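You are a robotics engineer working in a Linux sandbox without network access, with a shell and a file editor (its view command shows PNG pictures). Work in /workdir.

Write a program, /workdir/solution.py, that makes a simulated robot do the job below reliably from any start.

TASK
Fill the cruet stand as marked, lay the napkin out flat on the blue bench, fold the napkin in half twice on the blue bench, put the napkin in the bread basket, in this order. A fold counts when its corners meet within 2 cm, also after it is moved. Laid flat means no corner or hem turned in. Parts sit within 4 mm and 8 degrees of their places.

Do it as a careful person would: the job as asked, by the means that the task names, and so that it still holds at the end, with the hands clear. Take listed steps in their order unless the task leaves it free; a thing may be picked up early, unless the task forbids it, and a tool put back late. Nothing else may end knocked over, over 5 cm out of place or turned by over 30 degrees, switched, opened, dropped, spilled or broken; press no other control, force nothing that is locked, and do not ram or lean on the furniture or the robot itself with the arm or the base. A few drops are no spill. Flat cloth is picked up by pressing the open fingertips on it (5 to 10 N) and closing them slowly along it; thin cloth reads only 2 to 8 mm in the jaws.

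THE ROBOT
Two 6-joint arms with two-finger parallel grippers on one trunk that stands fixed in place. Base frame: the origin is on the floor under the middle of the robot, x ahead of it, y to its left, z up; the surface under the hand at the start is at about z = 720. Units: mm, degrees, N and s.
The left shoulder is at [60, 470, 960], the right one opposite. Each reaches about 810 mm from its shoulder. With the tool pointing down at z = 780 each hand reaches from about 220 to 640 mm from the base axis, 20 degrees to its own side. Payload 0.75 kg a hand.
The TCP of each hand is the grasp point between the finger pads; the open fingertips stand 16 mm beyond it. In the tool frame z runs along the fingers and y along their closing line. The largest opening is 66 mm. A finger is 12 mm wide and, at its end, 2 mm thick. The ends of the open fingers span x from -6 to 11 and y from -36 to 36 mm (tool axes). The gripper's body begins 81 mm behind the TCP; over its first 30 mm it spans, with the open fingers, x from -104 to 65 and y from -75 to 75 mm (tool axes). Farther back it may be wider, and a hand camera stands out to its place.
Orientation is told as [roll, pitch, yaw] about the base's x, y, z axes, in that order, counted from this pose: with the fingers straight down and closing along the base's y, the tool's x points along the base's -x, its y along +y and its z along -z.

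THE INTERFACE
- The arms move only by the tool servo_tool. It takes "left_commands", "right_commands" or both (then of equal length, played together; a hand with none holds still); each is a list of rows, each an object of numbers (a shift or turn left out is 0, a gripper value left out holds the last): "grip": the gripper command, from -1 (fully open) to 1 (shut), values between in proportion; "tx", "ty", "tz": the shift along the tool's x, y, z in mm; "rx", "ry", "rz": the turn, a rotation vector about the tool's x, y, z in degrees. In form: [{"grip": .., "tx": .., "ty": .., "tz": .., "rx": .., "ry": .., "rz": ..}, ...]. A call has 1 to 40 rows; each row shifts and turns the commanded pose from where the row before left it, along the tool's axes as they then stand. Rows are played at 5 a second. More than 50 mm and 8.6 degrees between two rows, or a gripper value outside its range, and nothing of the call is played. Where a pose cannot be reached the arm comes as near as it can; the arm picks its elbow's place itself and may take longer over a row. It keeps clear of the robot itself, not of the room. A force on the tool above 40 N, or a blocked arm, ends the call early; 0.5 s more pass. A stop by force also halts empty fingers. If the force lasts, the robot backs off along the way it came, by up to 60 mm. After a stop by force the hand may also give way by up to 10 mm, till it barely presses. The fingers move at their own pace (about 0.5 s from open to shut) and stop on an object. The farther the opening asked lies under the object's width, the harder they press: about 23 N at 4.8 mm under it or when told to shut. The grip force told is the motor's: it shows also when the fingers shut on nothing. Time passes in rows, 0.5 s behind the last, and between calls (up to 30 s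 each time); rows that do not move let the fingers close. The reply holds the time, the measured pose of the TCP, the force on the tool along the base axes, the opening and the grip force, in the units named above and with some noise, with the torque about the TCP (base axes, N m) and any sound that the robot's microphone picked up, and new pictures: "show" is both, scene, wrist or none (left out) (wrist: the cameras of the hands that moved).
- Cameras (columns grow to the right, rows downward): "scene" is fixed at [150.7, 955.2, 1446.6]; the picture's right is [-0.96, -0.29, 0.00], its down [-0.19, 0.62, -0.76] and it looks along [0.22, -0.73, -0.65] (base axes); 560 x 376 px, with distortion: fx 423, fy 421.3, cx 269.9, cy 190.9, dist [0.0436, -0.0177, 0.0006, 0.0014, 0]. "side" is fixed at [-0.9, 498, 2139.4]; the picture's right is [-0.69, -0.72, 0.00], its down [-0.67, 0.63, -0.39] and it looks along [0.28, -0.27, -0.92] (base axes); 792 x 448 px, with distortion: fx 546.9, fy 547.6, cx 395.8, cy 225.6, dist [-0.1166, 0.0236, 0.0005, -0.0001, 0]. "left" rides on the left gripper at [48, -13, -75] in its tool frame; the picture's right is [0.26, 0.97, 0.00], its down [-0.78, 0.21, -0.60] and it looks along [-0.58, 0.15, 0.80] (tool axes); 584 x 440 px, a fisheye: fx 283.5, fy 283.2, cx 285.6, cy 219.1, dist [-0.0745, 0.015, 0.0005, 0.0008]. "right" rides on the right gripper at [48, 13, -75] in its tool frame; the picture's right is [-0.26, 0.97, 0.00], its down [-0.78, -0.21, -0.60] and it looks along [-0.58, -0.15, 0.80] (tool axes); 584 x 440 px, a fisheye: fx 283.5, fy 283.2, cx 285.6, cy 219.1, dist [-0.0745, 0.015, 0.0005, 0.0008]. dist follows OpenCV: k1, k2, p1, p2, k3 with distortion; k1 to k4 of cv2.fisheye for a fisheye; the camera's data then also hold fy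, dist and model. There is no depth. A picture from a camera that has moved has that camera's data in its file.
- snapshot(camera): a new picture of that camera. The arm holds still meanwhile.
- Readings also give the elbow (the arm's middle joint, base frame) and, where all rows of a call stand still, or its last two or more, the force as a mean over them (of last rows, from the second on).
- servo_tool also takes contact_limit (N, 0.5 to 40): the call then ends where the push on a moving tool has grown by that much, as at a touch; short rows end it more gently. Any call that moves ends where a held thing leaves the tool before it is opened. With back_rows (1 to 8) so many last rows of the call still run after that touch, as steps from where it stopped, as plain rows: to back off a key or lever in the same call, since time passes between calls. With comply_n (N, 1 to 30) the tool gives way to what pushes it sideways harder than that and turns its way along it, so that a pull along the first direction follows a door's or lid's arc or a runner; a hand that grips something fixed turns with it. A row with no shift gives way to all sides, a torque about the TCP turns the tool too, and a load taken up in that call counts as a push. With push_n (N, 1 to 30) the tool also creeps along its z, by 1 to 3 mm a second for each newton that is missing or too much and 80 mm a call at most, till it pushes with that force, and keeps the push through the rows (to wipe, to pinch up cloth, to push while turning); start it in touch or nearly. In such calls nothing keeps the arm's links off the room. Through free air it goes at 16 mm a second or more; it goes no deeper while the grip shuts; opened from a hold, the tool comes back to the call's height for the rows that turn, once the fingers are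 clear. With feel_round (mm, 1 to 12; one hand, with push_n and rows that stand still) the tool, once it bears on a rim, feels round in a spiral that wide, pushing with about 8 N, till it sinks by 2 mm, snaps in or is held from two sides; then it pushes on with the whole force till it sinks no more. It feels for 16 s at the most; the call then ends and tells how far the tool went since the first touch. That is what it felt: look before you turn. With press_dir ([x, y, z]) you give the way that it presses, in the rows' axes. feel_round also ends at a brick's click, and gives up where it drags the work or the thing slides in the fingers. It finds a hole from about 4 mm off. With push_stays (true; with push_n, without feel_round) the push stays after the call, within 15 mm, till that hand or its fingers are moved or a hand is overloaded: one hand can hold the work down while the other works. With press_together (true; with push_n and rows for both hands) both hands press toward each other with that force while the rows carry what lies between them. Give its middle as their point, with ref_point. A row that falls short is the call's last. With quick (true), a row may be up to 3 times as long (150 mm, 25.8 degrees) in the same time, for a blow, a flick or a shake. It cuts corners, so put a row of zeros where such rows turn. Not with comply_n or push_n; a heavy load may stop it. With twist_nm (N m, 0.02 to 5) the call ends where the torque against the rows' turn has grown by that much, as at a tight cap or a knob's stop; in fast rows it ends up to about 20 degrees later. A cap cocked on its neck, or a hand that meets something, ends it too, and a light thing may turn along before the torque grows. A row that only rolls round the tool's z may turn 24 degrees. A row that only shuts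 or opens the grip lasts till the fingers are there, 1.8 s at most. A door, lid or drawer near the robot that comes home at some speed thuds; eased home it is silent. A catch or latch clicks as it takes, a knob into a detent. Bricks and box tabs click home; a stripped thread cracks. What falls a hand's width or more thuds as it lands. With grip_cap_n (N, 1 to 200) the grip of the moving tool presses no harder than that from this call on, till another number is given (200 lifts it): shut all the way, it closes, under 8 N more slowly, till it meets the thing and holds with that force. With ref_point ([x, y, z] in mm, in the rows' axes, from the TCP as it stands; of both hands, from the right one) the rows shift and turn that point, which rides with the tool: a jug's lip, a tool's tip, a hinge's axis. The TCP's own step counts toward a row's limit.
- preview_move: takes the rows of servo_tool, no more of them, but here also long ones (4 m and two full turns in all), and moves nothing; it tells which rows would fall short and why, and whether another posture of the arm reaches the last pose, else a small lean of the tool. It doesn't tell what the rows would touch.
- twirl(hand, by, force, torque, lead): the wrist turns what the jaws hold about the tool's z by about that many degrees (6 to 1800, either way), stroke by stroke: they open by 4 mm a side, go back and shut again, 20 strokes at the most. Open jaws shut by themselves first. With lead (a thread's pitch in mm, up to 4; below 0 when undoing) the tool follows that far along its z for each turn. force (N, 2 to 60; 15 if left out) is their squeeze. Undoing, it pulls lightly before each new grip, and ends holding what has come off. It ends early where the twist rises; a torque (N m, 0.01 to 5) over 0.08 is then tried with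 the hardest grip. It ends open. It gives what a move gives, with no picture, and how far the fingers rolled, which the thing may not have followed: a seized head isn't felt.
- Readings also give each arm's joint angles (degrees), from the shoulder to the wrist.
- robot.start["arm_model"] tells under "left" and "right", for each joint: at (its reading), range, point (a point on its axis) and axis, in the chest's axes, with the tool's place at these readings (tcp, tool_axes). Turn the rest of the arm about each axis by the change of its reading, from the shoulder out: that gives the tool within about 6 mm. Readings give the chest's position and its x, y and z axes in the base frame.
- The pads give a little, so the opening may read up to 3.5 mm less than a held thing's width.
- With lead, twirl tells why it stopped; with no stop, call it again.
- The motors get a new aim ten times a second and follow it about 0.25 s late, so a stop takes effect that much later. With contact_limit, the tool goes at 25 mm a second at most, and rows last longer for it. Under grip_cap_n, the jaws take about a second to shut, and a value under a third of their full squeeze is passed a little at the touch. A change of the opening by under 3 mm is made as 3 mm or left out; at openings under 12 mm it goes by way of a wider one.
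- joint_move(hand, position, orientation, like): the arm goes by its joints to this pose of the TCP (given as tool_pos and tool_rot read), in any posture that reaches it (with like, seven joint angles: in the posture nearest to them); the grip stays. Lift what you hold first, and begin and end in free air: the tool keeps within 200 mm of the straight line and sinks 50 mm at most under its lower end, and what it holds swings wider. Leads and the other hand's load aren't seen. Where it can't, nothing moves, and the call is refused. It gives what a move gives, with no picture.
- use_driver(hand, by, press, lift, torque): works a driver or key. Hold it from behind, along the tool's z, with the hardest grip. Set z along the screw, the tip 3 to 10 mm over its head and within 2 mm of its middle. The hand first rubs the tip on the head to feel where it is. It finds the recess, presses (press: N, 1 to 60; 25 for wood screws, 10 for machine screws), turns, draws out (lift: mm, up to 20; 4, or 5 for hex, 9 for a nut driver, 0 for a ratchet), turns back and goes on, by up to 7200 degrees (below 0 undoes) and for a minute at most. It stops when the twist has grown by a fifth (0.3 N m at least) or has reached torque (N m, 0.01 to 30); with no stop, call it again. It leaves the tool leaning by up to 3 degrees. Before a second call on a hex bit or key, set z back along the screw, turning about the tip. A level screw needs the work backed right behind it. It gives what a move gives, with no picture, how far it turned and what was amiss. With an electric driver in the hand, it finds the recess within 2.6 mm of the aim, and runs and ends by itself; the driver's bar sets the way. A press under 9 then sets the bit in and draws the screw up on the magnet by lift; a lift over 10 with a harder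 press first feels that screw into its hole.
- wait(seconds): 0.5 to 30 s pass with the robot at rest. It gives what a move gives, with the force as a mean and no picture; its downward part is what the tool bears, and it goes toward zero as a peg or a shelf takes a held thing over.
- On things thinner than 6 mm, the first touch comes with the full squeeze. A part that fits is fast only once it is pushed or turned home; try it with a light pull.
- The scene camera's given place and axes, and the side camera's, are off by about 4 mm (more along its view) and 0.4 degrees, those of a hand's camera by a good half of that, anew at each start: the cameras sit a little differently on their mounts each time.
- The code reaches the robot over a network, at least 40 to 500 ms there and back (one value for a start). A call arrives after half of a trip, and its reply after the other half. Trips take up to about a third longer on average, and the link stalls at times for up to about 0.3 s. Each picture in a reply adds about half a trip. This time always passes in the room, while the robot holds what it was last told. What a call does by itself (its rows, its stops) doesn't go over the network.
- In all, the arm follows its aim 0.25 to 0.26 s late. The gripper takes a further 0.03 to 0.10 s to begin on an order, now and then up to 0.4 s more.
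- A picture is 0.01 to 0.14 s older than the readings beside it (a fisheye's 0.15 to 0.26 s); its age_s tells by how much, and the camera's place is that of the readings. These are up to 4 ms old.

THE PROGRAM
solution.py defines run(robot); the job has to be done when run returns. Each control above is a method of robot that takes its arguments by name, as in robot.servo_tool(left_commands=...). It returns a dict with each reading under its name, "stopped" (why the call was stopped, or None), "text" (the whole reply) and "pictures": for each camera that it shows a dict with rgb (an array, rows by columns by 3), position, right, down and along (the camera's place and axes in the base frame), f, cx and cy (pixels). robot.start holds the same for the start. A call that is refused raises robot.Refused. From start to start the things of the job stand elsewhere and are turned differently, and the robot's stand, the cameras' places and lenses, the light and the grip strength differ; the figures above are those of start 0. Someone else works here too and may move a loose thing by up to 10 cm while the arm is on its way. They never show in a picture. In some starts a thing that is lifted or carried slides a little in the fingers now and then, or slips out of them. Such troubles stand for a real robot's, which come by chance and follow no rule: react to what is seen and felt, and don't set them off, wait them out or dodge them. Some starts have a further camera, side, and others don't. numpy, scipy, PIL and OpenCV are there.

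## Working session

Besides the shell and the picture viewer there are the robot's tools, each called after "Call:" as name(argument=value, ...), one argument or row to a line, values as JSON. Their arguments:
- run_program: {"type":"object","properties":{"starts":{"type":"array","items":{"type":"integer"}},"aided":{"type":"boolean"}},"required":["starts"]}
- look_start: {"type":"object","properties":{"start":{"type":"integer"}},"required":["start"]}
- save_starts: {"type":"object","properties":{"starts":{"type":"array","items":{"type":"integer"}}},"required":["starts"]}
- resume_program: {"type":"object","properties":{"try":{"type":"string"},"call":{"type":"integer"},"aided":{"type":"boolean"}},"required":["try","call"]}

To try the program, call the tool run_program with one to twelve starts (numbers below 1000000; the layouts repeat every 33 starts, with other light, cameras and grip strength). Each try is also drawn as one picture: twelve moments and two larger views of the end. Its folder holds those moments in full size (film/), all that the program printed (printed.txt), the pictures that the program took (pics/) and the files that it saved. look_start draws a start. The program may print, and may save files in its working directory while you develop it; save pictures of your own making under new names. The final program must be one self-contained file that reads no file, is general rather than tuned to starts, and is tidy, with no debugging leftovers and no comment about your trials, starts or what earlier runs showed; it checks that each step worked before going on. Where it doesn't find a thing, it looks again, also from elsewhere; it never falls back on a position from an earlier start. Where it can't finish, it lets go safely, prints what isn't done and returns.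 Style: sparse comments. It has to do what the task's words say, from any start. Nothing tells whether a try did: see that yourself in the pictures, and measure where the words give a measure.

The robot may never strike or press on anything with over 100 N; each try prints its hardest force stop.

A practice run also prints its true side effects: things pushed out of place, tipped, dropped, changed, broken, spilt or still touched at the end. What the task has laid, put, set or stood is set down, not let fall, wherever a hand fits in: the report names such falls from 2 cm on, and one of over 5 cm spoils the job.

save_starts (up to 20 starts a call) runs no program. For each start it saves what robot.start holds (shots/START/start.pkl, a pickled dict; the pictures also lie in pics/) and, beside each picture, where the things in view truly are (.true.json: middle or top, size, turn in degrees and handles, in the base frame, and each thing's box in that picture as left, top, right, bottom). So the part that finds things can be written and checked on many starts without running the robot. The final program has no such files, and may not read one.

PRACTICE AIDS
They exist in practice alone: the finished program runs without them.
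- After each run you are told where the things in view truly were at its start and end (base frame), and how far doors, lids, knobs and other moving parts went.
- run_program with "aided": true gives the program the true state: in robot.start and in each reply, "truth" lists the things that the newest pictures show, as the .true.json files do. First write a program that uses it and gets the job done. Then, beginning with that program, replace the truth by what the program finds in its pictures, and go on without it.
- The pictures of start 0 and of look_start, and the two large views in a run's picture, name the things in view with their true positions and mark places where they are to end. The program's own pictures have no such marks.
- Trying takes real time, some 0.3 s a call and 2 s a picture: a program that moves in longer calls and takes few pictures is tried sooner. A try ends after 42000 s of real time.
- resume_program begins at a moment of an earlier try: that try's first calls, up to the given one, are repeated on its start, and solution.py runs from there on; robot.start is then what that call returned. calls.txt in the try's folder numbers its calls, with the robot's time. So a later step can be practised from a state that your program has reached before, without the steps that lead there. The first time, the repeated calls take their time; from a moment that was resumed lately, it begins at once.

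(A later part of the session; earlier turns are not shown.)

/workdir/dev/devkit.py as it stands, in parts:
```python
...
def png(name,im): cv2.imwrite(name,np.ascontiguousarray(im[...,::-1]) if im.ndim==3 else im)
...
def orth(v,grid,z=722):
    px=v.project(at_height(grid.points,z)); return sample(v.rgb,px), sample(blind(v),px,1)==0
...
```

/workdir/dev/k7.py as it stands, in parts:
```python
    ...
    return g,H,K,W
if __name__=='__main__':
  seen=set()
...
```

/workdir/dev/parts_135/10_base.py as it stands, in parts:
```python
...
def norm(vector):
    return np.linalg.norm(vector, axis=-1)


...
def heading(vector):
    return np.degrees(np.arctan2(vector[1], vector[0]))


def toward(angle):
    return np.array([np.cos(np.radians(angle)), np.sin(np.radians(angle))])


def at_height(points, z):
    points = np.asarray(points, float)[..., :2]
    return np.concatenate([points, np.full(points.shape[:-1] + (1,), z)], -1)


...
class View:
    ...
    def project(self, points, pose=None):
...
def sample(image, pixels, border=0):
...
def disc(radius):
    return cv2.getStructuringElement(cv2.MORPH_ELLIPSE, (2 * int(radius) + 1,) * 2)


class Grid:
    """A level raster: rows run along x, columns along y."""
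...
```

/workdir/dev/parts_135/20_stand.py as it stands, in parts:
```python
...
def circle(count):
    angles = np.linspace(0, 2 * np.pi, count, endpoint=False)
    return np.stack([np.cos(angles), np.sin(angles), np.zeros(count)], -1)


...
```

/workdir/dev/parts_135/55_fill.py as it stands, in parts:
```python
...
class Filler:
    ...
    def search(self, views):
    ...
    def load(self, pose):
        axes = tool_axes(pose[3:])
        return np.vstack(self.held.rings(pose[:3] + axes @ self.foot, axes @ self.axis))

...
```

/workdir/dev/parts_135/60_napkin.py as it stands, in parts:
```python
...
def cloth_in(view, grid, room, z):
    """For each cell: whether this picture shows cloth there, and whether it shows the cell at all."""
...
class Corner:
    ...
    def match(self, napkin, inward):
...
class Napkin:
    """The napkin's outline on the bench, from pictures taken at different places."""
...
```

View /workdir/dev/o.png

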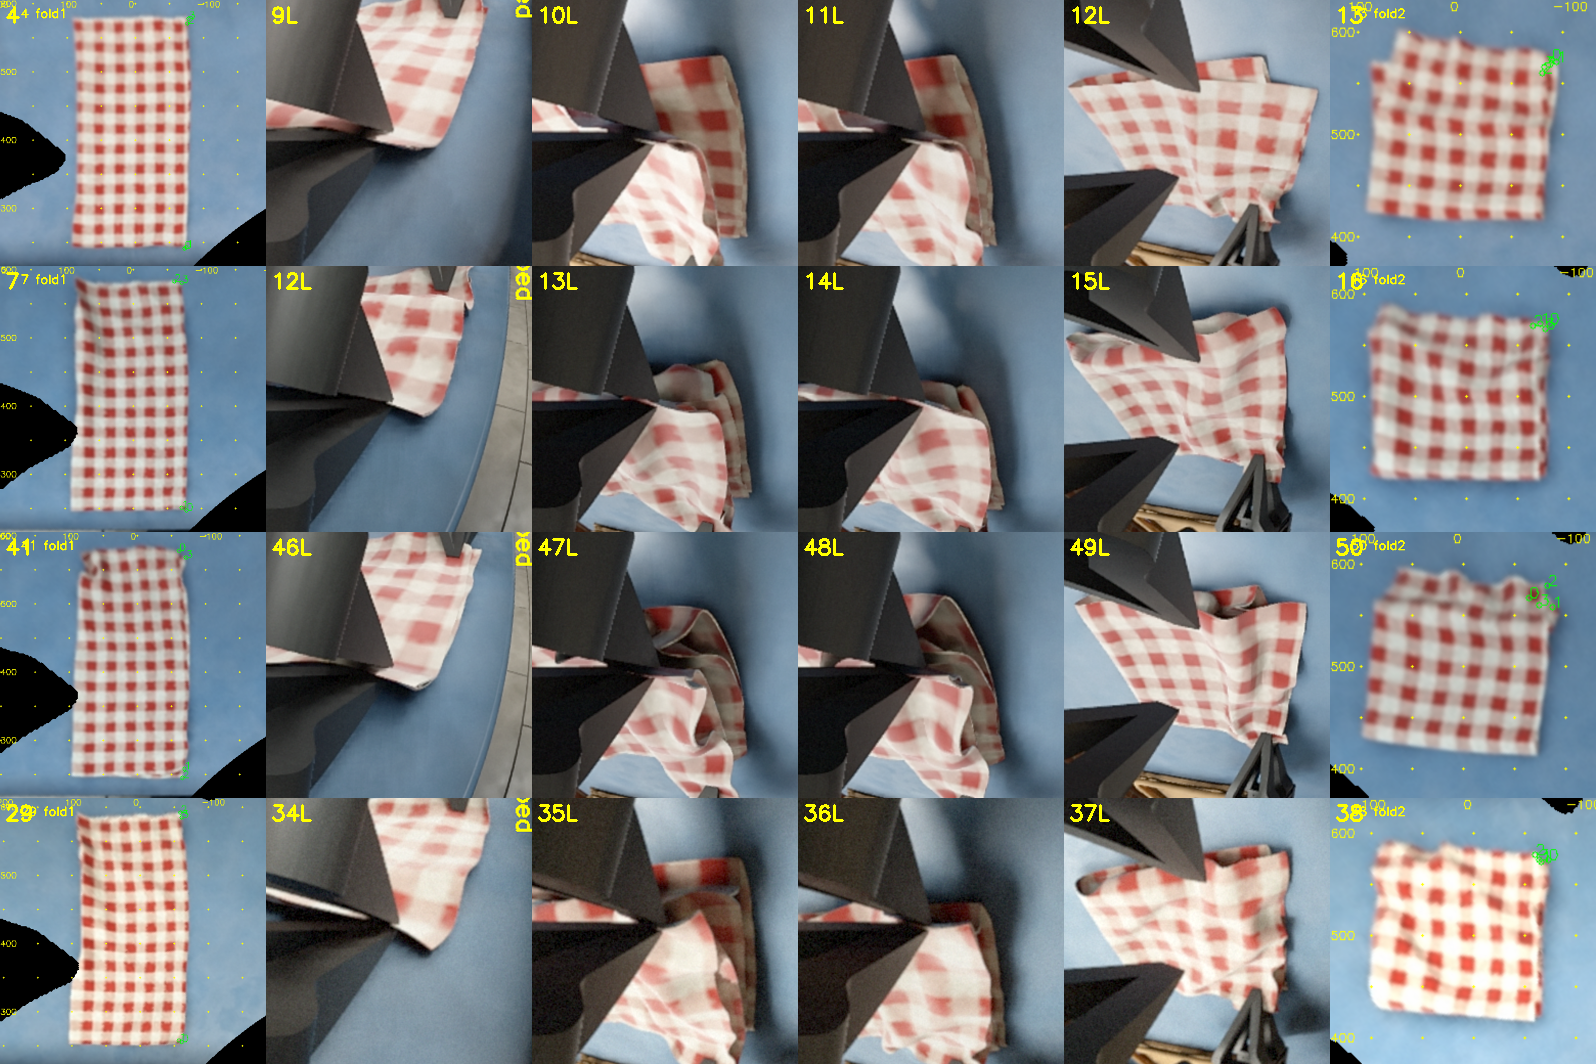

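```bash
cd /workdir/dev; cat > k12.py <<'E'
"""tip heights through the flatten sequence; * = pinched in the step before, u = unfurled"""
import sys,glob,re,ast,numpy as np
for f in sorted(sum((glob.glob('/workdir/runs/%s_*/out.txt'%r) for r in sys.argv[1:]),[])):
    rows=[[],[],[],[],[]]; oc=None; mark=['']*4; step=''
    for l in open(f):
        l=re.sub(r'^\[\[?.*\] (?=[a-z])','',l) if l.startswith('[') else l
        m=re.match(r' *(\d+) pic(\d+) (look|fold1) (\[\[.*?\]\]) ([\d.]+)',l)
        if m:
            oc=np.array(ast.literal_eval(m[4]),float); op=float(m[5])
            rows[4].append(('|F' if m[3]=='fold1' else step+'%d'%(100*op)))
            for k in range(4):
                d=np.linalg.norm(oc[k]-oc[[k-1,(k+1)%4]],axis=1); short=330-d.max()
                rows[k].append(mark[k]+('%d'%oc[k,2]+('-%d'%short if short>9 else '') if op>.68 else '%d'%oc[k,2] if m[3]=='fold1' else ''))
            mark=['']*4; step=''
        elif oc is not None and l.startswith(('spread','trail [','unfurl')):
            pts=[p for p,_ in ast.literal_eval(re.search(r'\[\(.*\)\]',l)[0])] if l[0]=='s' else [list(map(float,re.search(r'\[(.*?)\]',l)[1].split()))]
            for p in pts:
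                d=np.linalg.norm(oc[:,:2]-p,axis=1); k=d.argmin()
                if l[0]=='u': mark[k]='u'
                elif d[k]<45: mark[k]='*' if d[k]<12 else '+'
            step='F' if 'FLIP' in l else l[0].upper()
        elif l.startswith('smooth'): step='s'
    print(f.split('/')[3]); w=[max(len(r[i]) for r in rows)+1 for i in range(len(rows[4]))]
    for r in rows[::-1]: print(''.join(c.rjust(n) for c,n in zip(r,w)))
E
python3 k12.py 135 120
```

```text
120_start34
 20 T45 S99 |F |F S49 S50 T39 S65   S81 S98 |F T39 S63  S93 s94 s95 s96 S93 s96 |F 26 T20
      *   1  3  3               *    10 *10  1           *8  10  10  10   9   9  1      +
         *2  4  4       *          2-13   3  4            2   3   3   3  *6   6  4       
         *2  2  9       *   *     28-13   1  3       * 1-12   1   1   1  *1   1  2       
          1  1  1               +    *5  *3  1           *4   3   2   2   3   3  1       
120_start36
 24 T35 S33 T31 T28 S39 S42 S44 T28 S46 S46 S67   S89   U89   s94   s95  s95 S97 |F |F S49 S60 S48 T34   S89 S97 s96 |F |F S46 S48 T31 S31 T34 S33 T34
                          *               +   + +1-12    u1  1-11     1  1-9   1  7  8           *   * +5-57   1   1  3  1                            
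      *   *           +   +           *            *2     2     3     3    3   3  1  1                 *1-26   1   1  4  4       *       *       +   +
                              *                     9     9     9     9    9  *9  9  9       *   *      7-15 *14  13 14 14                            
              *   *   +       *   *           + 29-43 29-44 23-11 24-11 24-9 *10 14  8       *         12-15  *6   7 11  5       *                    
120_start37
 19 T28 S41 S55   S95  s96 s97  s96   S96 s97 s97 s97 S98 |F T20 T31 T28 S42 S63 S96 U95 |F T25 T33 T39 S40   S77   U76 S24 T28
                22-17   23  23   22 21-10  22  23  23  *4  9               *   * 1-9 1-9  1                     1     1   *    
      +   +   +    10    5   5    6    *8   9   8   8   8  1                   *  *1   2  1                  1-78  1-78        
          *        *8    8   8    8   *10  11  11  11  11  0               +      +1  u1  9               + +1-13 u1-11        
              * *9-11 9-14   8 8-12     6   7   7   7  *4  2                     1-9   1  1           *   +    *1     1   *    
120_start40
 23 T44 S75 S97 |F T23 T21 T22 T25 S28 T27 S30 T47   S89    U89   s94 s95 U95 |F S44 S48 T27 S30 S55    S93    U93   s95 s95 s96  S96
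      +  +1   1  1                               *    *4      4     5   5   5  4   *                      6      6     6   6   6   *3
          1  *2  2                   *       *     *1-46   1-41  1-12   1  u4  5   *                   6-13   6-13  6-10   8   7   *4
          3  *1  2                       *         23-21 u14-11 14-12  16  16  1               +     +13-20 u15-14 12-10  13  12 13-9
          2   2  1                                     1      1     1   1   1  5                         +1      1     1   1   1    1
120_start43
 24 T38 S35   S76  S95 U95 s94 s95 s97 S97 |F T40   S94   U94  s95  s96 F80 S97 |F |F T23 T26 T32 S33 S47 S65   S93   s92  s95  s94
             0-34 9-12  u8   8   8   8  *8  1         7     7    7    7  *9   7 10  8                            *1     1    2    2
                1   *6   6   6   6   6   6 13        11    11   11   11  *9   1  3  3                             1     1    1    1
                4   *1   1   1   1   1   1  3        *1     1    1    1   5  *3  1  1       +   *       *   *    12 12-10   12 12-9
            *2-28    2   2   2   2   2  *2  1     +1-43 u1-41 1-38 1-29   7  *3  2  4                       * *1-33  1-31 1-19 2-17
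120_start45
 25 T36   S75   S97 |F T22 T22 T39 S59   S94   U94   F76 U76 S95 |F |F |F S49 S51 T36 S41 S33 T28 S39   S95    U94   s95 s96 s96   S90  U90 s94 s97 s96  S94 s97 |F |F
      + +1-27     8  8                    +2    u3    *5   5   3  6  6  6                             19-28 u11-14 11-11  12  12    *8    8   8   9   9   *4   5  1  1
            1    *1 12   *       *         4     4   *10  10   1  2  1  1                             24-11  24-11  24-9  20  20 *1-17 1-17   8   4   5   *5   5  1  1
            3    *1  3                  1-16 u1-15 10-11 u13 *12  1  1  1       *                     +3-11   3-11   3-9   4   4  4-18 4-18   4   4   4 4-12   4  8  1
         2-27 12-10  1               + *1-11  1-11  5-11   5  *3  1  1  1       *           *       + +1-30   1-20  1-15   1   1     1   u1   1   1   1    1   1  1  1
135_start35
 19 T39   S73 S97 |F 27 44 S47   S95 U95 |F 27 46
      + +1-20   1  2               4   4  3      
            1  *2  4           *3-10   3  1      
            4  *3  4           25-14 u15  1      
         3-20   1  3              *1   1  1      
135_start38
 18 T38 S48   S97 U97 |F 47 34 S50 S52 S48 T34 S52 S95 U95 s96 |F 51 44   S91    U91    F74   U75 S95 |F 47 46 S42 S37 T36 S38
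      +        *1   1  5                     *   +   9   9  13 10       *1-12   1-12   1-17 u1-15  *1  2         *   *        
          *     2   2  4                 *           1   1   1  1       +1-44   1-40  26-17 26-15  +5  4         *   *   +    
            14-21 u16  1                 *         +14 u15  15  1       10-26 u15-27 +16-12 16-12   1 12                      
          *    *1   1  1                            *1   1   1  1        1-12   1-12  *3-12  3-12   1  1                      
135_start41
 20 T34 S30 S30 T38  S77 S96 |F 26 43  S89 s93 |F 27 63  S77   S93 |F
      *   *   *       *1  +6  1          1   2  1         *1 *1-10  1
                       1   4  1       *2-9   3  1          7    *3  3
                  * 1-27   1  5       *1-9   1  4       1-17     1  1
                       1  *1  6          2   2  1       5-14  1-10  1
135_start44
 19 T38   S69 S61 S63   S90   s95   U96    S93    U93   F80   S79    U79    S90   s95   s95   s97 |F 50 37 S48 S50 S48 T47    S74    U74 S95 |F 51 44
      + +1-38       + +1-33  1-34 u1-28   1-36  u1-31 15-18 18-22 u23-10 +20-39 24-20 23-16 24-16  1                       +23-27 u21-16  +9  8      
         1-13   *      1-28  1-16  1-16  *1-36  u1-28  1-18  1-22   1-10  *1-25     1     1     1  9                         1-27   1-16  *6  7      
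        19-13   +     14-28 14-16 14-16 +16-23 u15-16   *16  17-9   17-9      1     1     1     1  6         +       *   *   9-27  u8-33   3  1      
         1-38         *8-33  8-29  8-29   8-23   8-16    *6  18-9   18-9      1     1     1     1  9                 *       1-63   1-43   1  1      
135_start46
 16 T42 S27 T52  S98   U97   F77    U77    S77   S83   S95 |F 49 41 S50 S57    S94   U94   F75    U75    S97 |F 49 46 S57    S89    U89   s95   s95   s96   S97    U97  F75
      +   +     1-21 u1-21 15-30 u17-13 *12-21    13 *3-26  1             *   1-15 u1-14 10-33 u13-33 *16-12 17           +16-21 u16-12 16-15 17-13 18-11 18-15 u16-13 1-15
                  *1     1 *1-29   1-29  +8-48  1-53 20-20 25                 1-14    u1 19-33  19-33     *9  8                7      7    11     9    10    *7      7   *5
          *   *   *9     9 *4-29   4-29   3-48 38-53     1  3               *10-13    10    *6      6      1  1                1      1     1     1     1    *1      1   *8
                   1     1  1-30   1-13   1-21    *9    *1 17             *  *2-13  2-14    *9      8   1-15  5            *1-21   1-12     1     1     1     1      1 8-15
135_start60
 27 T43   S86   U86 S96 |F 27 43 S40 S34 S37 T39 S68   U69   S95   F79 U79 S97 |F
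            4     4  *7  1         *                  1-45     4    *6   6   3  3
        14-40 14-35   1  1         *           *     u1-34    *1  5-24   5  *3  3
        *1-14  u1-9   5  6                           u1-31 +1-25 16-24 u20  *6  1
            2    u2  *2  1                         * u1-31     2    *2   2   6 17
```

```bash
cd /workdir/dev; grep -n "def overview" -A14 parts/50_survey.py; grep -n "def viewpoint" -A16 parts/*.py | cut -d- -f3-; cat > k13.py <<'E'
from devkit import *
import collections
c=collections.Counter()
for f in sorted(glob.glob('/workdir/runs/1[123]*/near*.pkl')):
    d=pickle.load(open(f,'rb')); c[(f.split('/')[3][:3],d.get('tag'))]+=1
print(c)
d=pickle.load(open('/workdir/runs/135_start38/look04.pkl','rb')); print([v.position for v in d['views']])
E
python3 k13.py; cat x_k.py | head -30
```

```text
102:    def overview(self, arm, target):
103-        line = target[:2] - arm.shoulder[:2]
104-        radius = np.clip(norm(line) - 200, 220, 510)
105-        wrist = arm.shoulder + np.r_[radius * unit(line), min(330, np.sqrt(580 ** 2 - radius ** 2))]
106-        return aimed(arm, wrist, at_height(arm.shoulder[:2] + max(norm(line) - 50, radius + 30) * unit(line), BENCH_Z), 0)
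107-
108-    def sweep(self, shift=0):
109-        """Pictures of the bench around the stand."""
110-        left, views = self.rig.left, []
111-        for x, across, yaw in [(400, 160, 30), (560, 130, 0), (620, -130, -15), (450, -170, -45)]:
112-            target = [x - shift / 2, self.room.stand[1] + across + np.sign(across) * shift, BENCH_Z]
113-            pose = viewpoint(left, target, yaw + shift / 4, 28, 400)
114-            views.append(self.see(left, within_reach(left, np.r_[max(pose[0], 290), pose[1:]])))
115-        return views
116-
parts/50_survey.py:10:def viewpoint(arm, target, yaw, slant, distance):
    """The pose from which the hand's camera sees the target along a ray that leans toward yaw."""
    place, ray = camera_on_tool(arm)
    angles = np.array([0.0, 11.5 - slant, yaw])
    return np.r_[np.asarray(target) - tool_axes(angles) @ (place + distance * ray), angles]


def aimed(arm, wrist, target, roll):
    """The pose with the wrist at this point and the camera on the target, rolled about its line of sight."""
    place, axes = camera_on_tool(arm)[0] + [0, 0, arm.hand], TOOL_DOWN
    for _ in range(8):
        line = unit(target - wrist - axes @ place)
        yaw = heading((target - wrist)[:2])
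        level = about_z(yaw) @ about_y(11.5 - np.degrees(np.arctan2(line[:2] @ toward(yaw), -line[2])))
        axes = turn(roll * line) @ level @ TOOL_DOWN
    return np.r_[wrist + arm.hand * axes[:, 2], tool_angles(axes)]

Counter({('120', 'flat'): 128, ('120', 'strip'): 28, ('135', 'clamped'): 20, ('135', 'laid'): 17, ('135', 'fold1'): 14, ('120', 'square'): 9, ('135', 'arched'): 9, ('135', 'over'): 7, ('120', 'stowed'): 5, ('119', 'flat'): 4, ('122', 'down'): 4, ('122', 'shut'): 4, ('135', 'fold2'): 4, ('133', 'under'): 3, ('133', 'clamped'): 3, ('133', 'laid'): 3, ('135', 'stowed'): 3, ('119', 'g6'): 2, ('119', 'g12'): 2, ('119', 'g18'): 2, ('125', 'clamped'): 2, ('126', 'arched'): 2, ('126', 'clamped'): 2, ('127', 'under'): 2, ('127', 'clamped'): 2, ('127', 'laid'): 2, ('128', 'under'): 2, ('128', 'clamped'): 2, ('128', 'laid'): 2, ('130', 'under'): 2, ('130', 'clamped'): 2, ('131', 'clamped'): 2, ('131', 'lifted'): 2, ('131', 'laid'): 2, ('121', 'hover'): 1, ('121', 'pinched'): 1, ('124', 'arched'): 1, ('124', 'under'): 1, ('124', 'clamped'): 1, ('124', 'let'): 1, ('124', 'lifted'): 1, ('124', 'over'): 1, ('124', 'laid'): 1, ('124', 'right off'): 1, ('125', 'arched'): 1, ('125', 'pinned'): 1, ('125', 'lifted'): 1, ('125', 'over'): 1, ('126', 'lifted'): 1, ('127', 'arched'): 1, ('127', 'lifted'): 1, ('127', 'over'): 1, ('128', 'arched'): 1, ('128', 'lifted'): 1, ('128', 'over'): 1, ('129', 'arched'): 1, ('129', 'under'): 1, ('129', 'clamped'): 1, ('130', 'arched'): 1, ('130', 'lifted'): 1, ('131', 'arched'): 1, ('131', 'over'): 1, ('132', 'arched'): 1, ('132', 'slid'): 1, ('133', 'over'): 1})
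[array([ 278.8,  168.7, 1163.2]), array([ 282.1, -166. , 1159.1])]
from devkit import *
def stereo(D,views,p,tag,oc=None,h=65):
    grid=Grid(p-h,p+h,0.5); ims=[]
    for v in views:
        im=np.ascontiguousarray((255*(orth(v,grid,721)[0]/255.)**.7).astype(np.uint8)[::-1,::-1])
        for q in (() if oc is None else oc):
            c=(np.array(grid.shape)-1-grid.cell(v.on_plane(v.project(q),721)))[::-1]
            cv2.circle(im,tuple(np.clip(c,-99,999).round().astype(int).tolist()),2,(0,255,0),-1)
        ims.append(im)
    keepview('near%02d.pkl'%D.k,*views,p=p,oc=oc,tag=tag,room=D.room); D.put(np.hstack(ims),tag)
def relax(H,tip,inward,D=52,gather=10,first=22,last=7,force=6):
    options=[e for arm in H.rig.arms for e in H.holds(arm,tip+(D+first)/2*inward,heading(inward),D,(0,),3)]
    hold=min(options,key=lambda e:e[0])[1]; arm=hold.arm; pose=hold.pose(hold.point)
    H.approach({arm:pose},D-first); H.rig.settle([arm],1.5,3)
    H.work_jaws(H.touch_down({arm:pose},force),{arm:inward},D-last); w=arm.width
    print('  outer finger',(tip_of(arm.pose())[:2]-tip)@inward-w/2,w)
    H.work_jaws({arm:arm.goal},{arm:inward},D-last-gather); print('  gathered',w-arm.width)
    H.lift_off([arm]); return arm
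def go(robot):
    D=Dev(robot); g,S,H=D.g,D.S,D.H
    N=H.see(); fl,nl,nr,fr=N.upright; oc=D.say('')
    for a,b in ((nl,nr),(fl,fr)):
        P={g.left:a+20*unit(N.middle-a),g.right:b+20*unit(N.middle-b)}
        for arm,V in H.peer(P).items(): stereo(D,V,P[arm],'flat',oc)
    D.say('peered'); S.park(g.right); D.ck('peered')
    for c in (nl,fl):
        inward=unit(N.middle-c); k=np.argmin(norm(oc[:,:2]-c)); tip=oc[k,:2]-inward*(oc[k,2]-721)**2/60; print('tip',tip,c)
        for gather in (6,12,18):
            relax(H,tip,inward,52,gather); oc=D.say('g%d'%gather)
            stereo(D,H.peer({g.left:c+20*inward})[g.left],c+20*inward,'g%d'%gather,oc)
```

```bash
cd /workdir/dev; cat > k14.py <<'E'
from devkit import *
def flats():
    for f in sorted(glob.glob('/workdir/runs/120*/near*.pkl')):
        d=pickle.load(open(f,'rb'))
        if d.get('tag')=='flat': yield f.split('/')[3][9:]+':'+f[-6:-4],d
if __name__=='__main__':
  rows=[]
  for name,d in flats():
    oc=d['oc']; k=np.argmin(norm(oc[:,:2]-d['p'])); c=oc[k]; mid=oc[:,:2].mean(0)
    inward=heading(mid-c[:2]); ax=np.array([toward(inward-45),toward(inward+45)])
    s=np.arange(-25,75,.75); P=at_height(c[:2]+np.stack(np.meshgrid(s,s,indexing='ij'),-1)@ax,721)
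    ims=[(255*(sample(v.rgb,v.project(P))/255.)**.7).astype(np.uint8) for v in d['views']]
    short=330-norm(oc[[k-1,(k+1)%4]]-c)
    rows.append((c[2]-720+max(short.min(),0)*.7,name,c[2]-720,short,np.hstack(ims),[((v.position-c)[:2]@ax.T/(v.position-c)[2]).round(2) for v in d['views']]))
  rows.sort(key=lambda r:-r[0]); out=[]
  for r in rows[:30]+rows[32::8]:
    im=np.ascontiguousarray(r[4]); cv2.putText(im,'%s z%d s%d,%d'%(r[1],r[2],*r[3]),(2,12),0,.45,(255,255,0),1)
    for x in (33,167): cv2.circle(im,(x,33),2,(0,255,0),-1)
    out.append(im)
  print(rows[0][5],rows[1][5],rows[2][5],rows[3][5]); print([round(r[0]) for r in rows])
  out+=[out[0]*0]*(-len(out)%6); png('o.png',np.vstack([np.hstack(out[k:k+6]) for k in range(0,len(out),6)]))
E
python3 k14.py
```

```text
[array([-0.6,  0.2]), array([0.3, 0.8])] [array([-0.6,  0.3]), array([0.4, 0.8])] [array([ 0.3, -0.3]), array([-0.5,  0.3])] [array([-0.6,  0.3]), array([0.4, 0.8])]
[34, 32, 32, 32, 31, 29, 28, 28, 28, 27, 26, 26, 22, 21, 21, 20, 19, 19, 17, 17, 17, 16, 16, 15, 15, 14, 13, 13, 13, 13, 13, 12, 12, 12, 12, 12, 12, 12, 12, 12, 11, 11, 11, 11, 11, 11, 11, 11, 10, 10, 10, 10, 10, 10, 10, 9, 9, 9, 9, 9, 9, 9, 9, 8, 8, 8, 8, 8, 8, 7, 7, 7, 7, 7, 7, 6, 6, 6, 6, 6, 6, 5, 5, 5, 5, 5, 4, 4, 4, 4, 4, 4, 4, 4, 4, 4, 4, 4, 4, 4, 3, 3, 3, 3, 3, 3, 3, 3, 2, 2, 2, 2, 2, 2, 2, 2, 2, 1, 1, 1, 1, 1, 1, 1, 1, 1, 1, 1]
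```

View /workdir/dev/o.png

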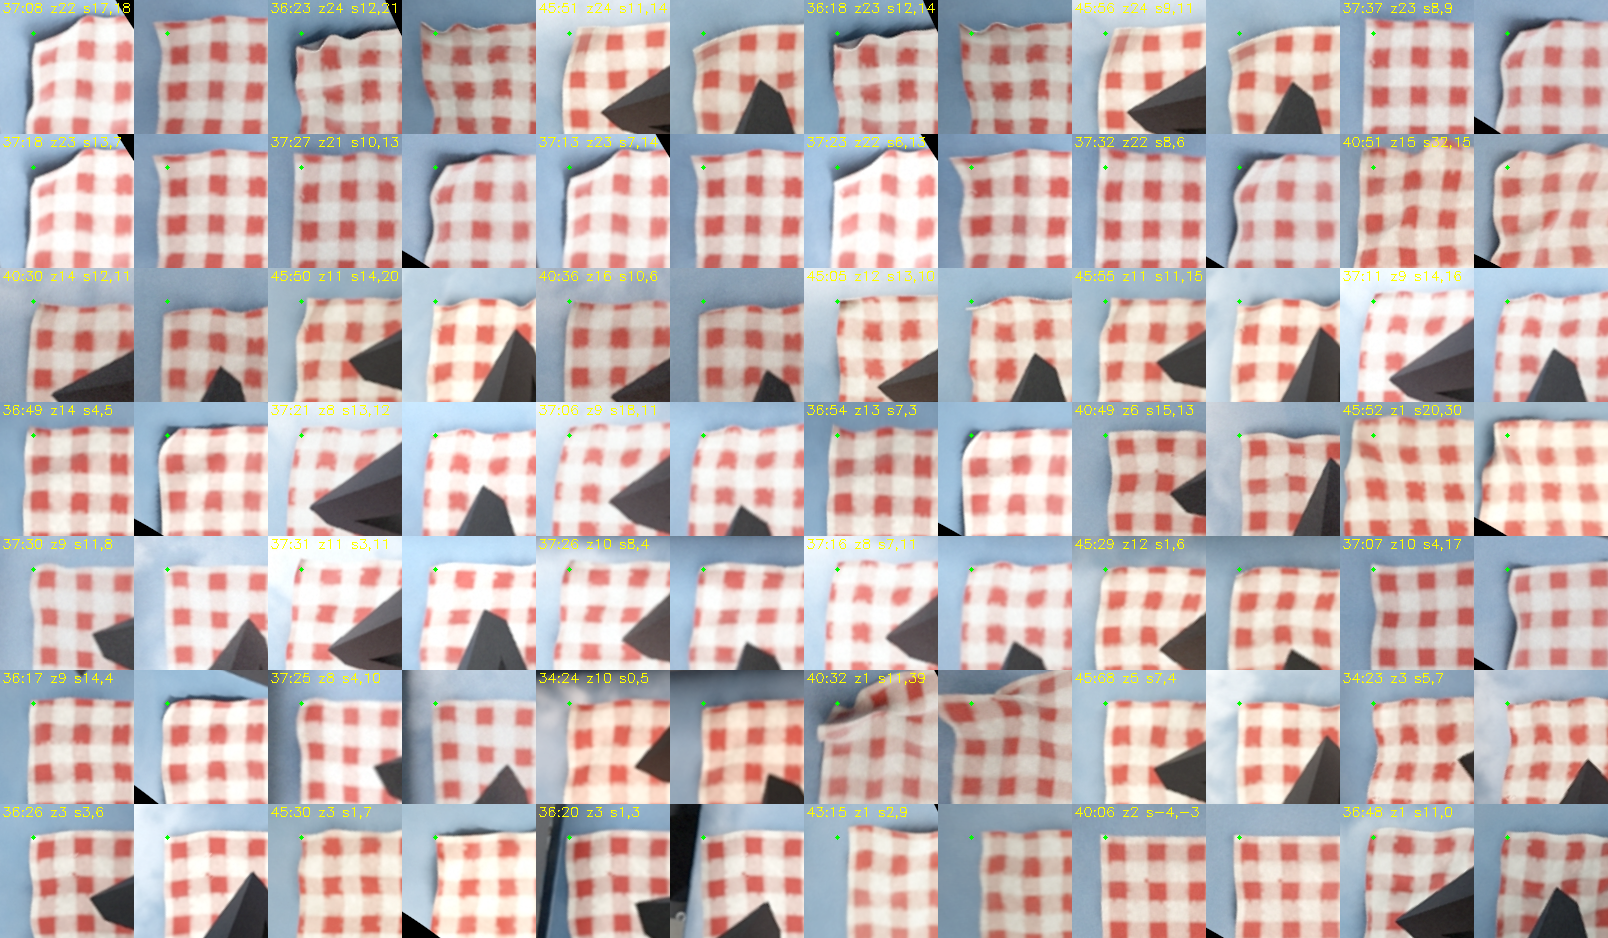

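```bash
cd /workdir/dev; cat > k15.py <<'E'
from k14 import *
def measure(views,room,c,ax):
    grid=Grid(c-100,c+100,1.0); local=(grid.points-c)@ax.T
    R=[cloth_in(v,grid,room,BENCH_Z+2) for v in views]
    masks=[cv2.morphologyEx(cv2.morphologyEx(r[0].astype(np.uint8),cv2.MORPH_CLOSE,disc(2)),cv2.MORPH_OPEN,disc(1))>0 for r in R]
    inner=(np.abs(local-45).max(-1)<30)&R[0][1]&R[1][1]&masks[0]&masks[1]
    waves=[(r[2][inner]-r[2][inner].mean())@np.exp(2j*np.pi*local[inner]/CHECK) for r in R]
    shift=np.angle(waves[1]/waves[0])/(2*np.pi)*CHECK
    sl=[(c-v.position[:2])@ax.T/(v.position[2]-BENCH_Z) for v in views]; ds=sl[1]-sl[0]
    near=np.abs(local-15).max(-1)<45; pts=[local[m&near] for m in masks]; pts[1]=pts[1]-shift
    W=toward(np.array([10,27,45,63,80.])); W=W if W.shape[0]==2 else W.T
    sup=[(p@W).min(0) for p in pts]; k=ds@W
    h=(sup[1]-sup[0])@k/(k@k)
    # blunt
    bl=[]
    for p in pts:
        dpt=p@toward(45); bl.append(np.ptp(p[dpt<dpt.min()+5]@toward(135)))
    return h,max(bl),shift@ds/(ds@ds),k@k
if __name__=='__main__':
  rows=[]
  for name,d in flats():
    oc=d['oc']; k=np.argmin(norm(oc[:,:2]-d['p'])); c=oc[k]; mid=oc[:,:2].mean(0)
    inward=heading(mid-c[:2]); ax=np.array([toward(inward-45),toward(inward+45)]); short=330-norm(oc[[k-1,(k+1)%4]]-c)
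    rows.append((c[2]-720,short.min(),name,*measure(d['views'],d['room'],c[:2],ax)))
  rows.sort(key=lambda r:-r[0])
  print(' | '.join('z%d s%d h%d b%d'%(r[0],r[1],r[3],r[4]) for r in rows))
E
python3 k15.py
```

```text
z24 s12 h15 b12 | z24 s11 h31 b20 | z24 s9 h9 b19 | z23 s12 h12 b9 | z23 s7 h15 b20 | z23 s7 h16 b21 | z23 s8 h16 b30 | z22 s17 h15 b21 | z22 s6 h16 b21 | z22 s6 h16 b30 | z21 s10 h14 b27 | z16 s6 h8 b16 | z15 s15 h5 b29 | z14 s4 h6 b30 | z14 s11 h6 b16 | z13 s3 h7 b26 | z12 s10 h4 b12 | z12 s1 h4 b20 | z11 s3 h30 b26 | z11 s1 h33 b17 | z11 s-1 h25 b17 | z11 s14 h3 b12 | z11 s11 h5 b12 | z10 s0 h-14 b15 | z10 s2 h47 b13 | z10 s0 h55 b14 | z10 s0 h5 b7 | z10 s4 h7 b17 | z10 s4 h30 b19 | z9 s2 h10 b17 | z9 s4 h4 b22 | z9 s1 h4 b22 | z9 s3 h3 b26 | z9 s11 h3 b17 | z9 s14 h3 b16 | z9 s8 h4 b19 | z8 s4 h1 b20 | z8 s5 h0 b18 | z8 s1 h2 b22 | z8 s7 h4 b14 | z8 s5 h1 b19 | z8 s12 h3 b16 | z8 s4 h34 b19 | z8 s6 h34 b17 | z8 s2 h11 b19 | z8 s2 h0 b20 | z8 s-2 h1 b20 | z8 s-1 h1 b21 | z8 s4 h3 b20 | z7 s-1 h4 b9 | z7 s3 h3 b16 | z7 s1 h4 b16 | z7 s2 h4 b19 | z6 s0 h0 b13 | z6 s0 h3 b9 | z6 s5 h4 b14 | z6 s8 h3 b16 | z6 s13 h1 b12 | z6 s8 h1 b15 | z6 s4 h3 b14 | z6 s2 h4 b15 | z6 s0 h4 b15 | z5 s5 h4 b14 | z5 s1 h3 b14 | z5 s-1 h3 b12 | z5 s-2 h3 b12 | z5 s4 h33 b14 | z5 s3 h0 b12 | z4 s0 h1 b14 | z4 s-1 h1 b14 | z4 s6 h-1 b14 | z4 s3 h0 b16 | z3 s5 h0 b12 | z3 s0 h0 b10 | z3 s8 h-5 b12 | z3 s0 h1 b14 | z3 s2 h1 b16 | z3 s1 h-1 b14 | z3 s4 h2 b14 | z3 s1 h1 b13 | z3 s3 h0 b13 | z3 s-2 h36 b12 | z3 s-2 h-40 b15 | z3 s1 h36 b14 | z3 s1 h0 b10 | z3 s11 h0 b16 | z3 s9 h1 b14 | z2 s-2 h0 b12 | z2 s-2 h0 b14 | z2 s0 h-1 b13 | z2 s2 h-37 b9 | z2 s0 h-1 b9 | z2 s-4 h0 b12 | z2 s2 h-2 b12 | z2 s-2 h0 b10 | z2 s-1 h0 b10 | z1 s-5 h-3 b9 | z1 s-5 h-17 b24 | z1 s4 h1 b25 | z1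 s0 h0 b19 | z1 s4 h0 b19 | z1 s0 h-1 b16 | z1 s11 h0 b12 | z1 s3 h0 b15 | z1 s0 h0 b15 | z1 s5 h0 b16 | z1 s0 h-1 b17 | z1 s3 h1 b14 | z1 s-1 h-1 b18 | z1 s2 h0 b17 | z1 s8 h0 b20 | z1 s9 h-3 b12 | z1 s-3 h-3 b9 | z1 s-4 h0 b13 | z1 s-1 h-1 b13 | z1 s11 h15 b26 | z1 s-2 h-1 b13 | z1 s8 h-1 b14 | z1 s5 h0 b13 | z1 s2 h0 b12 | z1 s1 h-1 b12 | z1 s3 h2 b21 | z1 s-2 h0 b14 | z1 s-2 h-2 b16 | z1 s1 h0 b12 | z1 s20 h3 b14 | z1 s15 h7 b33 | z1 s4 h0 b22
```

```bash
cd /workdir/dev; cat > k16.py <<'E'
from k15 import *
out=[]
for name,d in flats():
    oc=d['oc']; k=np.argmin(norm(oc[:,:2]-d['p'])); c=oc[k]; mid=oc[:,:2].mean(0)
    inward=heading(mid-c[:2]); ax=np.array([toward(inward-45),toward(inward+45)])
    r=measure(d['views'],d['room'],c[:2],ax)
    if abs(r[0]-0.55*(c[2]-721))>6:
        print(name,c,np.round(r,1),round(d['room'].ledge[0]),round(d['room'].front))
        grid=Grid(c[:2]-66,c[:2]+66,1.0); ims=[]
        for v in d['views']:
            im=orth(v,grid)[0].astype(np.uint8); m,sh,_=cloth_in(v,grid,d['room'],722); im[...,1]=np.where(m,255,im[...,1]); im[~sh]//=3; ims.append(im[::-1,::-1])
        out.append(np.hstack(ims))
out+=[out[0]*0]*(-len(out)%5); png('o.png',np.vstack([np.hstack(out[k:k+5]) for k in range(0,len(out),5)]))
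E
python3 k16.py
```

```text
34:04 [ 323. -207.  721.] [-17.8  24.8  -3.    0.7] 718 181
34:24 [ 233.3 -163.3  730. ] [-14.7  15.6  -1.9   0.6] 718 181
34:45 [278.8 153.3 723. ] [-5.3 12.   2.8  0.7] 718 181
34:46 [ 271.3 -166.6  730. ] [47.4 13.4 -2.7  0.6] 718 181
34:51 [ 238.3 -168.4  730. ] [55.7 14.2 -2.7  0.5] 718 181
37:25 [237.1 178.5 728. ] [34.6 19.1 -3.3  0.5] 668 181
37:26 [ 242.1 -146.5  730. ] [30.3 19.8  0.5  0.5] 668 181
37:31 [ 279.1 -145.3  731. ] [30.7 26.9  0.9  0.7] 668 181
37:35 [237.1 174.5 728. ] [34.6 17.7 -3.   0.5] 668 181
37:36 [ 245.2 -148.4  731. ] [33.7 17.7  0.7  0.5] 668 181
37:41 [306.1 168.8 728. ] [11.3 19.1 -2.6  0.6] 668 181
37:42 [ 309.2 -153.2  731. ] [26.  17.7  0.6  0.7] 668 181
37:67 [ 227.2 -148.5  722. ] [-37.3   9.2   3.1   0.6] 668 181
40:32 [ 652.3 -139.8  721. ] [16.  26.9 -0.4  4.4] 716 181
43:43 [250.6 163.2 723. ] [36.5 12.  -0.1  0.5] 718 181
43:44 [ 225.5 -167.9  723. ] [-41.   15.7  -3.8   0.6] 718 181
45:28 [235.1 170.4 723. ] [36.8 14.9  0.5  0.5] 712 181
45:51 [ 316.9 -149.7  744. ] [31.2 20.5  2.3  0.7] 712 181
45:57 [672.1 156.1 721. ] [ 8.  33.2  0.3  4. ] 712 181
45:68 [280.1 172.3 725. ] [33.2 14.9 -0.7  0.6] 712 181
```

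View /workdir/dev/o.png

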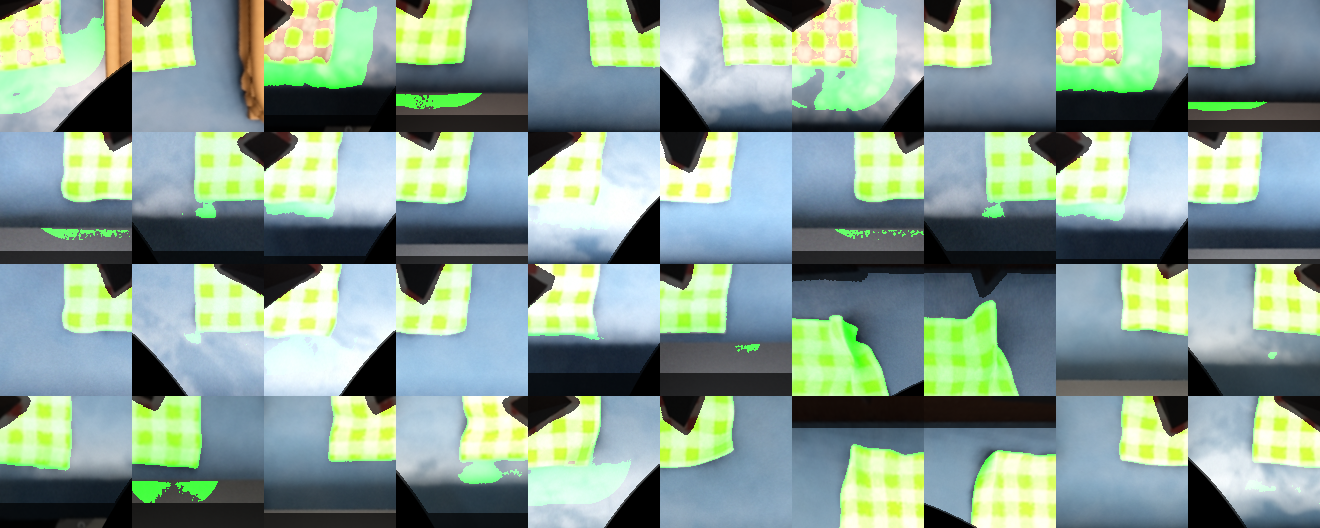

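```bash
cd /workdir/dev; cat > k17.py <<'E'
from k14 import *
def loss(N,c,ax,a=30,b=70):
    local=(N.outline-c)@ax.T
    hems=[np.median(local[(np.abs(local[:,1-k]-(a+b)/2)<(b-a)/2)&(local[:,k]<20),k]) for k in (0,1)]
    return ((local-hems)@toward(45)).min()
if __name__=='__main__':
  rows=[]
  for name,d in flats():
    oc=d['oc']; k=np.argmin(norm(oc[:,:2]-d['p'])); c=oc[k]; mid=oc[:,:2].mean(0)
    inward=heading(mid-c[:2]); ax=np.array([toward(inward-45),toward(inward+45)]); short=330-norm(oc[[k-1,(k+1)%4]]-c)
    N=Napkin(d['views'],d['room'])
    rows.append((c[2]-720,short.min(),name,loss(N,c[:2],ax),loss(N,c[:2],ax,20,45),c[0]>430))
  rows.sort(key=lambda r:-r[0])
  for far in (0,1): print(' | '.join('z%d s%d %.0f %.0f'%(r[0],r[1],r[3],r[4]) for r in rows if r[5]==far)); print()
E
python3 k17.py
```

```text
z24 s11 13 12 | z24 s9 14 12 | z16 s6 6 7 | z14 s11 6 6 | z12 s10 5 6 | z12 s1 8 8 | z11 s3 6 5 | z11 s1 8 7 | z11 s-1 6 5 | z11 s14 8 8 | z11 s11 9 8 | z10 s0 6 5 | z10 s2 1 1 | z10 s0 2 3 | z10 s4 7 6 | z9 s2 2 2 | z9 s11 10 8 | z9 s14 9 7 | z9 s8 1 1 | z8 s4 6 5 | z8 s5 7 5 | z8 s1 6 5 | z8 s7 7 6 | z8 s5 7 6 | z8 s12 7 6 | z8 s4 2 3 | z8 s6 1 2 | z8 s2 2 2 | z8 s2 6 6 | z8 s-2 6 6 | z8 s-1 6 5 | z8 s4 11 12 | z6 s13 -1 -1 | z6 s8 6 4 | z5 s4 2 2 | z5 s3 4 3 | z3 s5 4 1 | z3 s8 4 1 | z3 s1 2 1 | z3 s4 3 4 | z3 s1 7 7 | z3 s3 4 4 | z3 s-2 2 1 | z3 s-2 -0 1 | z3 s1 -2 -3 | z2 s0 2 1 | z2 s2 4 1 | z2 s0 -2 -1 | z2 s2 -1 1 | z2 s-2 -1 1 | z2 s-1 -2 -2 | z1 s-5 2 1 | z1 s-5 2 1 | z1 s11 1 -0 | z1 s3 2 1 | z1 s0 3 1 | z1 s5 0 0 | z1 s0 3 3 | z1 s3 0 0 | z1 s-1 3 3 | z1 s2 6 4 | z1 s-3 1 1 | z1 s-1 3 3 | z1 s-2 2 3

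z24 s12 7 5 | z23 s12 5 5 | z23 s7 17 15 | z23 s7 16 15 | z23 s8 14 15 | z22 s17 15 13 | z22 s6 16 15 | z22 s6 13 13 | z21 s10 14 13 | z15 s15 12 8 | z14 s4 9 8 | z13 s3 9 8 | z10 s0 -1 0 | z10 s4 1 1 | z9 s4 5 5 | z9 s1 5 5 | z9 s3 5 6 | z7 s-1 -1 1 | z7 s3 4 5 | z7 s1 5 6 | z7 s2 6 2 | z6 s0 -6 -1 | z6 s0 -2 1 | z6 s5 1 -0 | z6 s8 6 6 | z6 s4 3 3 | z6 s2 4 4 | z6 s0 3 4 | z5 s5 2 0 | z5 s1 2 0 | z5 s-1 1 0 | z5 s-2 2 1 | z4 s0 1 1 | z4 s-1 1 2 | z4 s6 2 1 | z4 s3 6 5 | z3 s0 1 -0 | z3 s0 1 2 | z3 s2 3 3 | z3 s1 3 2 | z3 s11 6 5 | z3 s9 6 6 | z2 s-2 2 2 | z2 s-2 3 3 | z2 s-4 -0 -0 | z1 s4 6 3 | z1 s0 5 3 | z1 s4 6 3 | z1 s0 4 2 | z1 s8 5 4 | z1 s9 5 5 | z1 s-4 5 5 | z1 s11 22 17 | z1 s8 5 1 | z1 s5 2 1 | z1 s2 2 1 | z1 s1 4 2 | z1 s3 6 5 | z1 s-2 0 1 | z1 s-2 4 5 | z1 s1 2 1 | z1 s20 9 8 | z1 s15 12 13 | z1 s4 6 7
```

```bash
cd /workdir/dev; cat parts/52_mover.py; cd ../runs; for s in 38 44 46; do grep -A2 "trail undo" 135_start$s/out.txt | grep -v undo | cut -c1-150; done | grep -v '^--'; tail -12 135_start41/out.txt | cut -c1-150; tail -8 135_start60/out.txt | cut -c1-150
```

```text
# ---------------------------------------------------------------- making room on the bench

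ZONE = 250.0  # the napkin needs the bench clear this far to each side
BASKET_OUT = 390.0  # nearer than this, the hand cannot lay the napkin in
LEEWAY = 34.0  # how far from its place the stand may be left


class Mover:
    """Slides the stand and the basket along the bench, and keeps count so that they can be put back."""

    def __init__(self, rig, survey):
        self.rig, self.survey, self.room = rig, survey, survey.room
        self.stand_shift, self.basket_shift = np.zeros(2), np.zeros(2)

    def draw(self, arm, pose, width, step):
        """Grips from above and draws the thing along; returns how far it went in the hand."""
        rig = self.rig
        step = np.r_[step, 0, 0, 0, 0]
        self.survey.go(arm, raised(pose, 50), width)
        rig.travel({arm: [pose]}, 60)
        rig.settle([arm], 1.5, 3)
        rig.set_grip({arm: 1}, 4)
        start = arm.pose()
        print("draw", arm.width, step[:2])
        if 1.5 < arm.width < width - 6:
            rig.move({arm: [raised(pose + step, 1)]}, 45, pressing=True)
            rig.move({arm: [raised(arm.pose(), -1)]}, 45, pressing=True)
        moved = (arm.pose() - start)[:2]
        rig.set_grip({arm: grip_for(width)}, 4)
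        rig.travel({arm: [within_reach(arm, raised(arm.goal, 60), 2)]}, 70)
        return moved

    def slide_stand(self, step):
        arm, room = self.rig.left, self.room
        ring = at_height(on_stand(room.stand, np.r_[HANDLE, 0]), HANDLE_TOP - 8)
        radial = heading(ring - arm.shoulder)
        moved = self.draw(arm, np.r_[ring, 0, 0, radial + (room.stand[2] - radial) % 180 - 90], 24, step)
        self.stand_shift += moved
        self.survey.find_stand(room.stand + np.r_[moved, 0])

    def slide_basket(self, step):
        arm, room = self.rig.right, self.room
        rim = room.basket[:2] + (BASKET_HALF - 7) * toward(room.basket[2] - 90)
        moved = self.draw(arm, np.r_[rim, BASKET_RIM + 2, 0, 0, room.basket[2]], 34, step)
        self.basket_shift += moved
        room.basket = room.basket + np.r_[moved, 0]
        self.survey.see_basket()

    def free_step(self, step):
        """As much of a shift as the stand has room for."""
        room = self.room
        rim = on_stand(room.stand, box_surface((-85, 85), (-70, 70), (0, 0), 15))
        feet = np.array([foot + np.r_[-cruet.radius, 0, cruet.height - 30] for cruet, foot in room.feet().items()
                         if cruet in room.seated] + [rim[0]])
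        points = np.vstack([rim, feet])
        gaps = [room.gap(points + np.r_[share * step, 0], ["stand"] + room.seated).min() for share in np.linspace(0, 1, 21)]
        return step * (np.argmin(np.r_[np.array(gaps) > min(8, gaps[0] - 0.5), False]) - 1) / 20

    def make_room(self):
        room, square = self.room, np.array([[1, 1, 0], [1, -1, 0], [-1, 1, 0], [-1, -1, 0]])
        for _ in range(3):
            lack = ZONE - on_stand(room.stand, square * np.r_[STAND_HALF, 0])[:, 1].min()
            if lack > 15:
                self.slide_stand(self.free_step(np.array([0, lack])))
        for _ in range(3):
            reach = room.basket[1] + BASKET_HALF * np.abs(toward(room.basket[2])).sum()
            step = np.array([max(BASKET_OUT - room.basket[0], 0), min(-ZONE - reach, 0)])
            if norm(step) > 15:
                self.slide_basket(step)

    def put_back(self):
        for _ in range(4):
            if norm(self.basket_shift) > 10:
                self.survey.see_basket()
                self.slide_basket(-self.basket_shift)
        self.survey.park(self.rig.right)
        for _ in range(4):
            excess = self.stand_shift - [np.clip(self.stand_shift[0], -LEEWAY, LEEWAY), 0]
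            if norm(excess) > 8:
                self.survey.find_stand()
                self.slide_stand(self.free_step(-excess))
        self.survey.park(self.rig.left)
        if norm(self.basket_shift) > 45 or norm(self.stand_shift) > 48:
            raise Unfinished("the stand or the basket is not back in its place")
pinch [(2.1, array([545.2, -39. , 727.6]))]
 582 pic7 look [[581, -270, 3], [555, -231, 1], [415, -108, 3], [436, -124, 1]] 0.34 top 35 gaps [47, 25]
pinch [(2.1, array([536.4, -41.2, 726.8]))]
1010 pic18 look [[502, -1, 2], [406, 93, 1], [347, -129, 1], [581, -264, 3]] 0.44 top 33 gaps []
pinch [(1.8, array([548.1, -23. , 726.2]))]
1290 pic26 look [[337, 104, 4], [479, 7, 1], [578, -268, 1], [341, -55, 1]] 0.46 top 23 gaps []
pinch [(2.7, array([540.5, -46.1, 723.8]))]
1041 pic19 look [[588, -255, 14], [381, -14, 20], [315, -90, 9], [577, -248, 1]] 0.37 top 30 gaps [19]
pinch [(1.9, array([541.2, -46.4, 722.6]))]
1474 pic29 look [[322, 22, 1], [512, -57, 1], [608, -263, 8], [455, -57, 1]] 0.44 top 36 gaps [57]
pinch [(2.4, array([540.5, -45.6, 725.1]))]
 852 pic13 look [[563, -255, 18], [586, -262, 1], [353, -90, 20], [389, -76, 1]] 0.41 top 26 gaps [29, 43]
pinch [(1.8, array([541.9, -42. , 725.9]))]
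1241 pic23 look [[335, 100, 1], [458, -109, 1], [603, -268, 6], [411, -38, 9]] 0.46 top 24 gaps [85]
1612 pic53 clamped [[494, 0, 1], [512, -15, 8], [520, 3, 1], [500, -10, 1]] 0.25 top 23 gaps [24, 26, 20, 11, 14, 23]
1621 pic54 laid [[444, -282, 9], [463, -291, 13], [465, -282, 16], [453, -282, 7]] 0.25 top 34 gaps [21, 22, 9, 9, 14, 14]
1631 pic55 stowed [[444, -282, 9], [463, -291, 13], [466, -282, 16], [453, -282, 7]] 0.25 top 31 gaps [21, 23, 9, 9, 14, 15]
   seen 0.255 [168. 166. 167. 168.]  [5. 4. 4. 6.] [7. 4.] [12, 14, 9, 10] 
RESULT stowed 23 True the folds came open
1640 pic56 near [[444, -282, 9], [463, -291, 13], [466, -282, 16], [453, -282, 7]] 0.25 top 31 gaps [21, 23, 9, 9, 14, 15]
layers [ 473.2 -282.2] (np.float32(0.8308676), array([4. , 0.3]))
JUDGE [[4.0, 10.5], [11.0, 11.9]] 16.2
RESULT stowed 23 False the napkin's corners do not meet
draw 11.3 [ -2.6 164.7]
1674 pic57 stowed [[444, -116, 9], [463, -126, 13], [465, -116, 16], [452, -117, 7]] 0.25 top 30 gaps [21, 22, 10, 8, 15, 15]
   seen 0.255 [168. 165. 168. 168.]  [5. 3. 4. 6.] [7. 4.] [12, 12, 9, 10] 
1550 pic44 near [[459, -265, 7], [457, -285, 13], [454, -280, 7], [457, -289, 7]] 0.26 top 33 gaps [20, 15, 8, 24, 7, 9]
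layers [ 460. -268.] (np.float32(0.77556926), array([ 4.9, 15.5]))
JUDGE [[6.2, 39.7], [12.2, 18.1]] 41.5
RESULT stowed 24 False the napkin's corners do not meet
draw 11.4 [-87.9  63.7]
draw 3.1 [-65.4 -24.1]
1601 pic45 stowed [[374, -204, 7], [373, -224, 13], [369, -218, 7], [373, -228, 7]] 0.26 top 33 gaps [20, 14, 9, 24, 7, 10]
   seen 0.260 [153. 184. 170. 170.]  [3. 3. 6. 5.] [5. 2.] [12, 13, 16, 14] 
```

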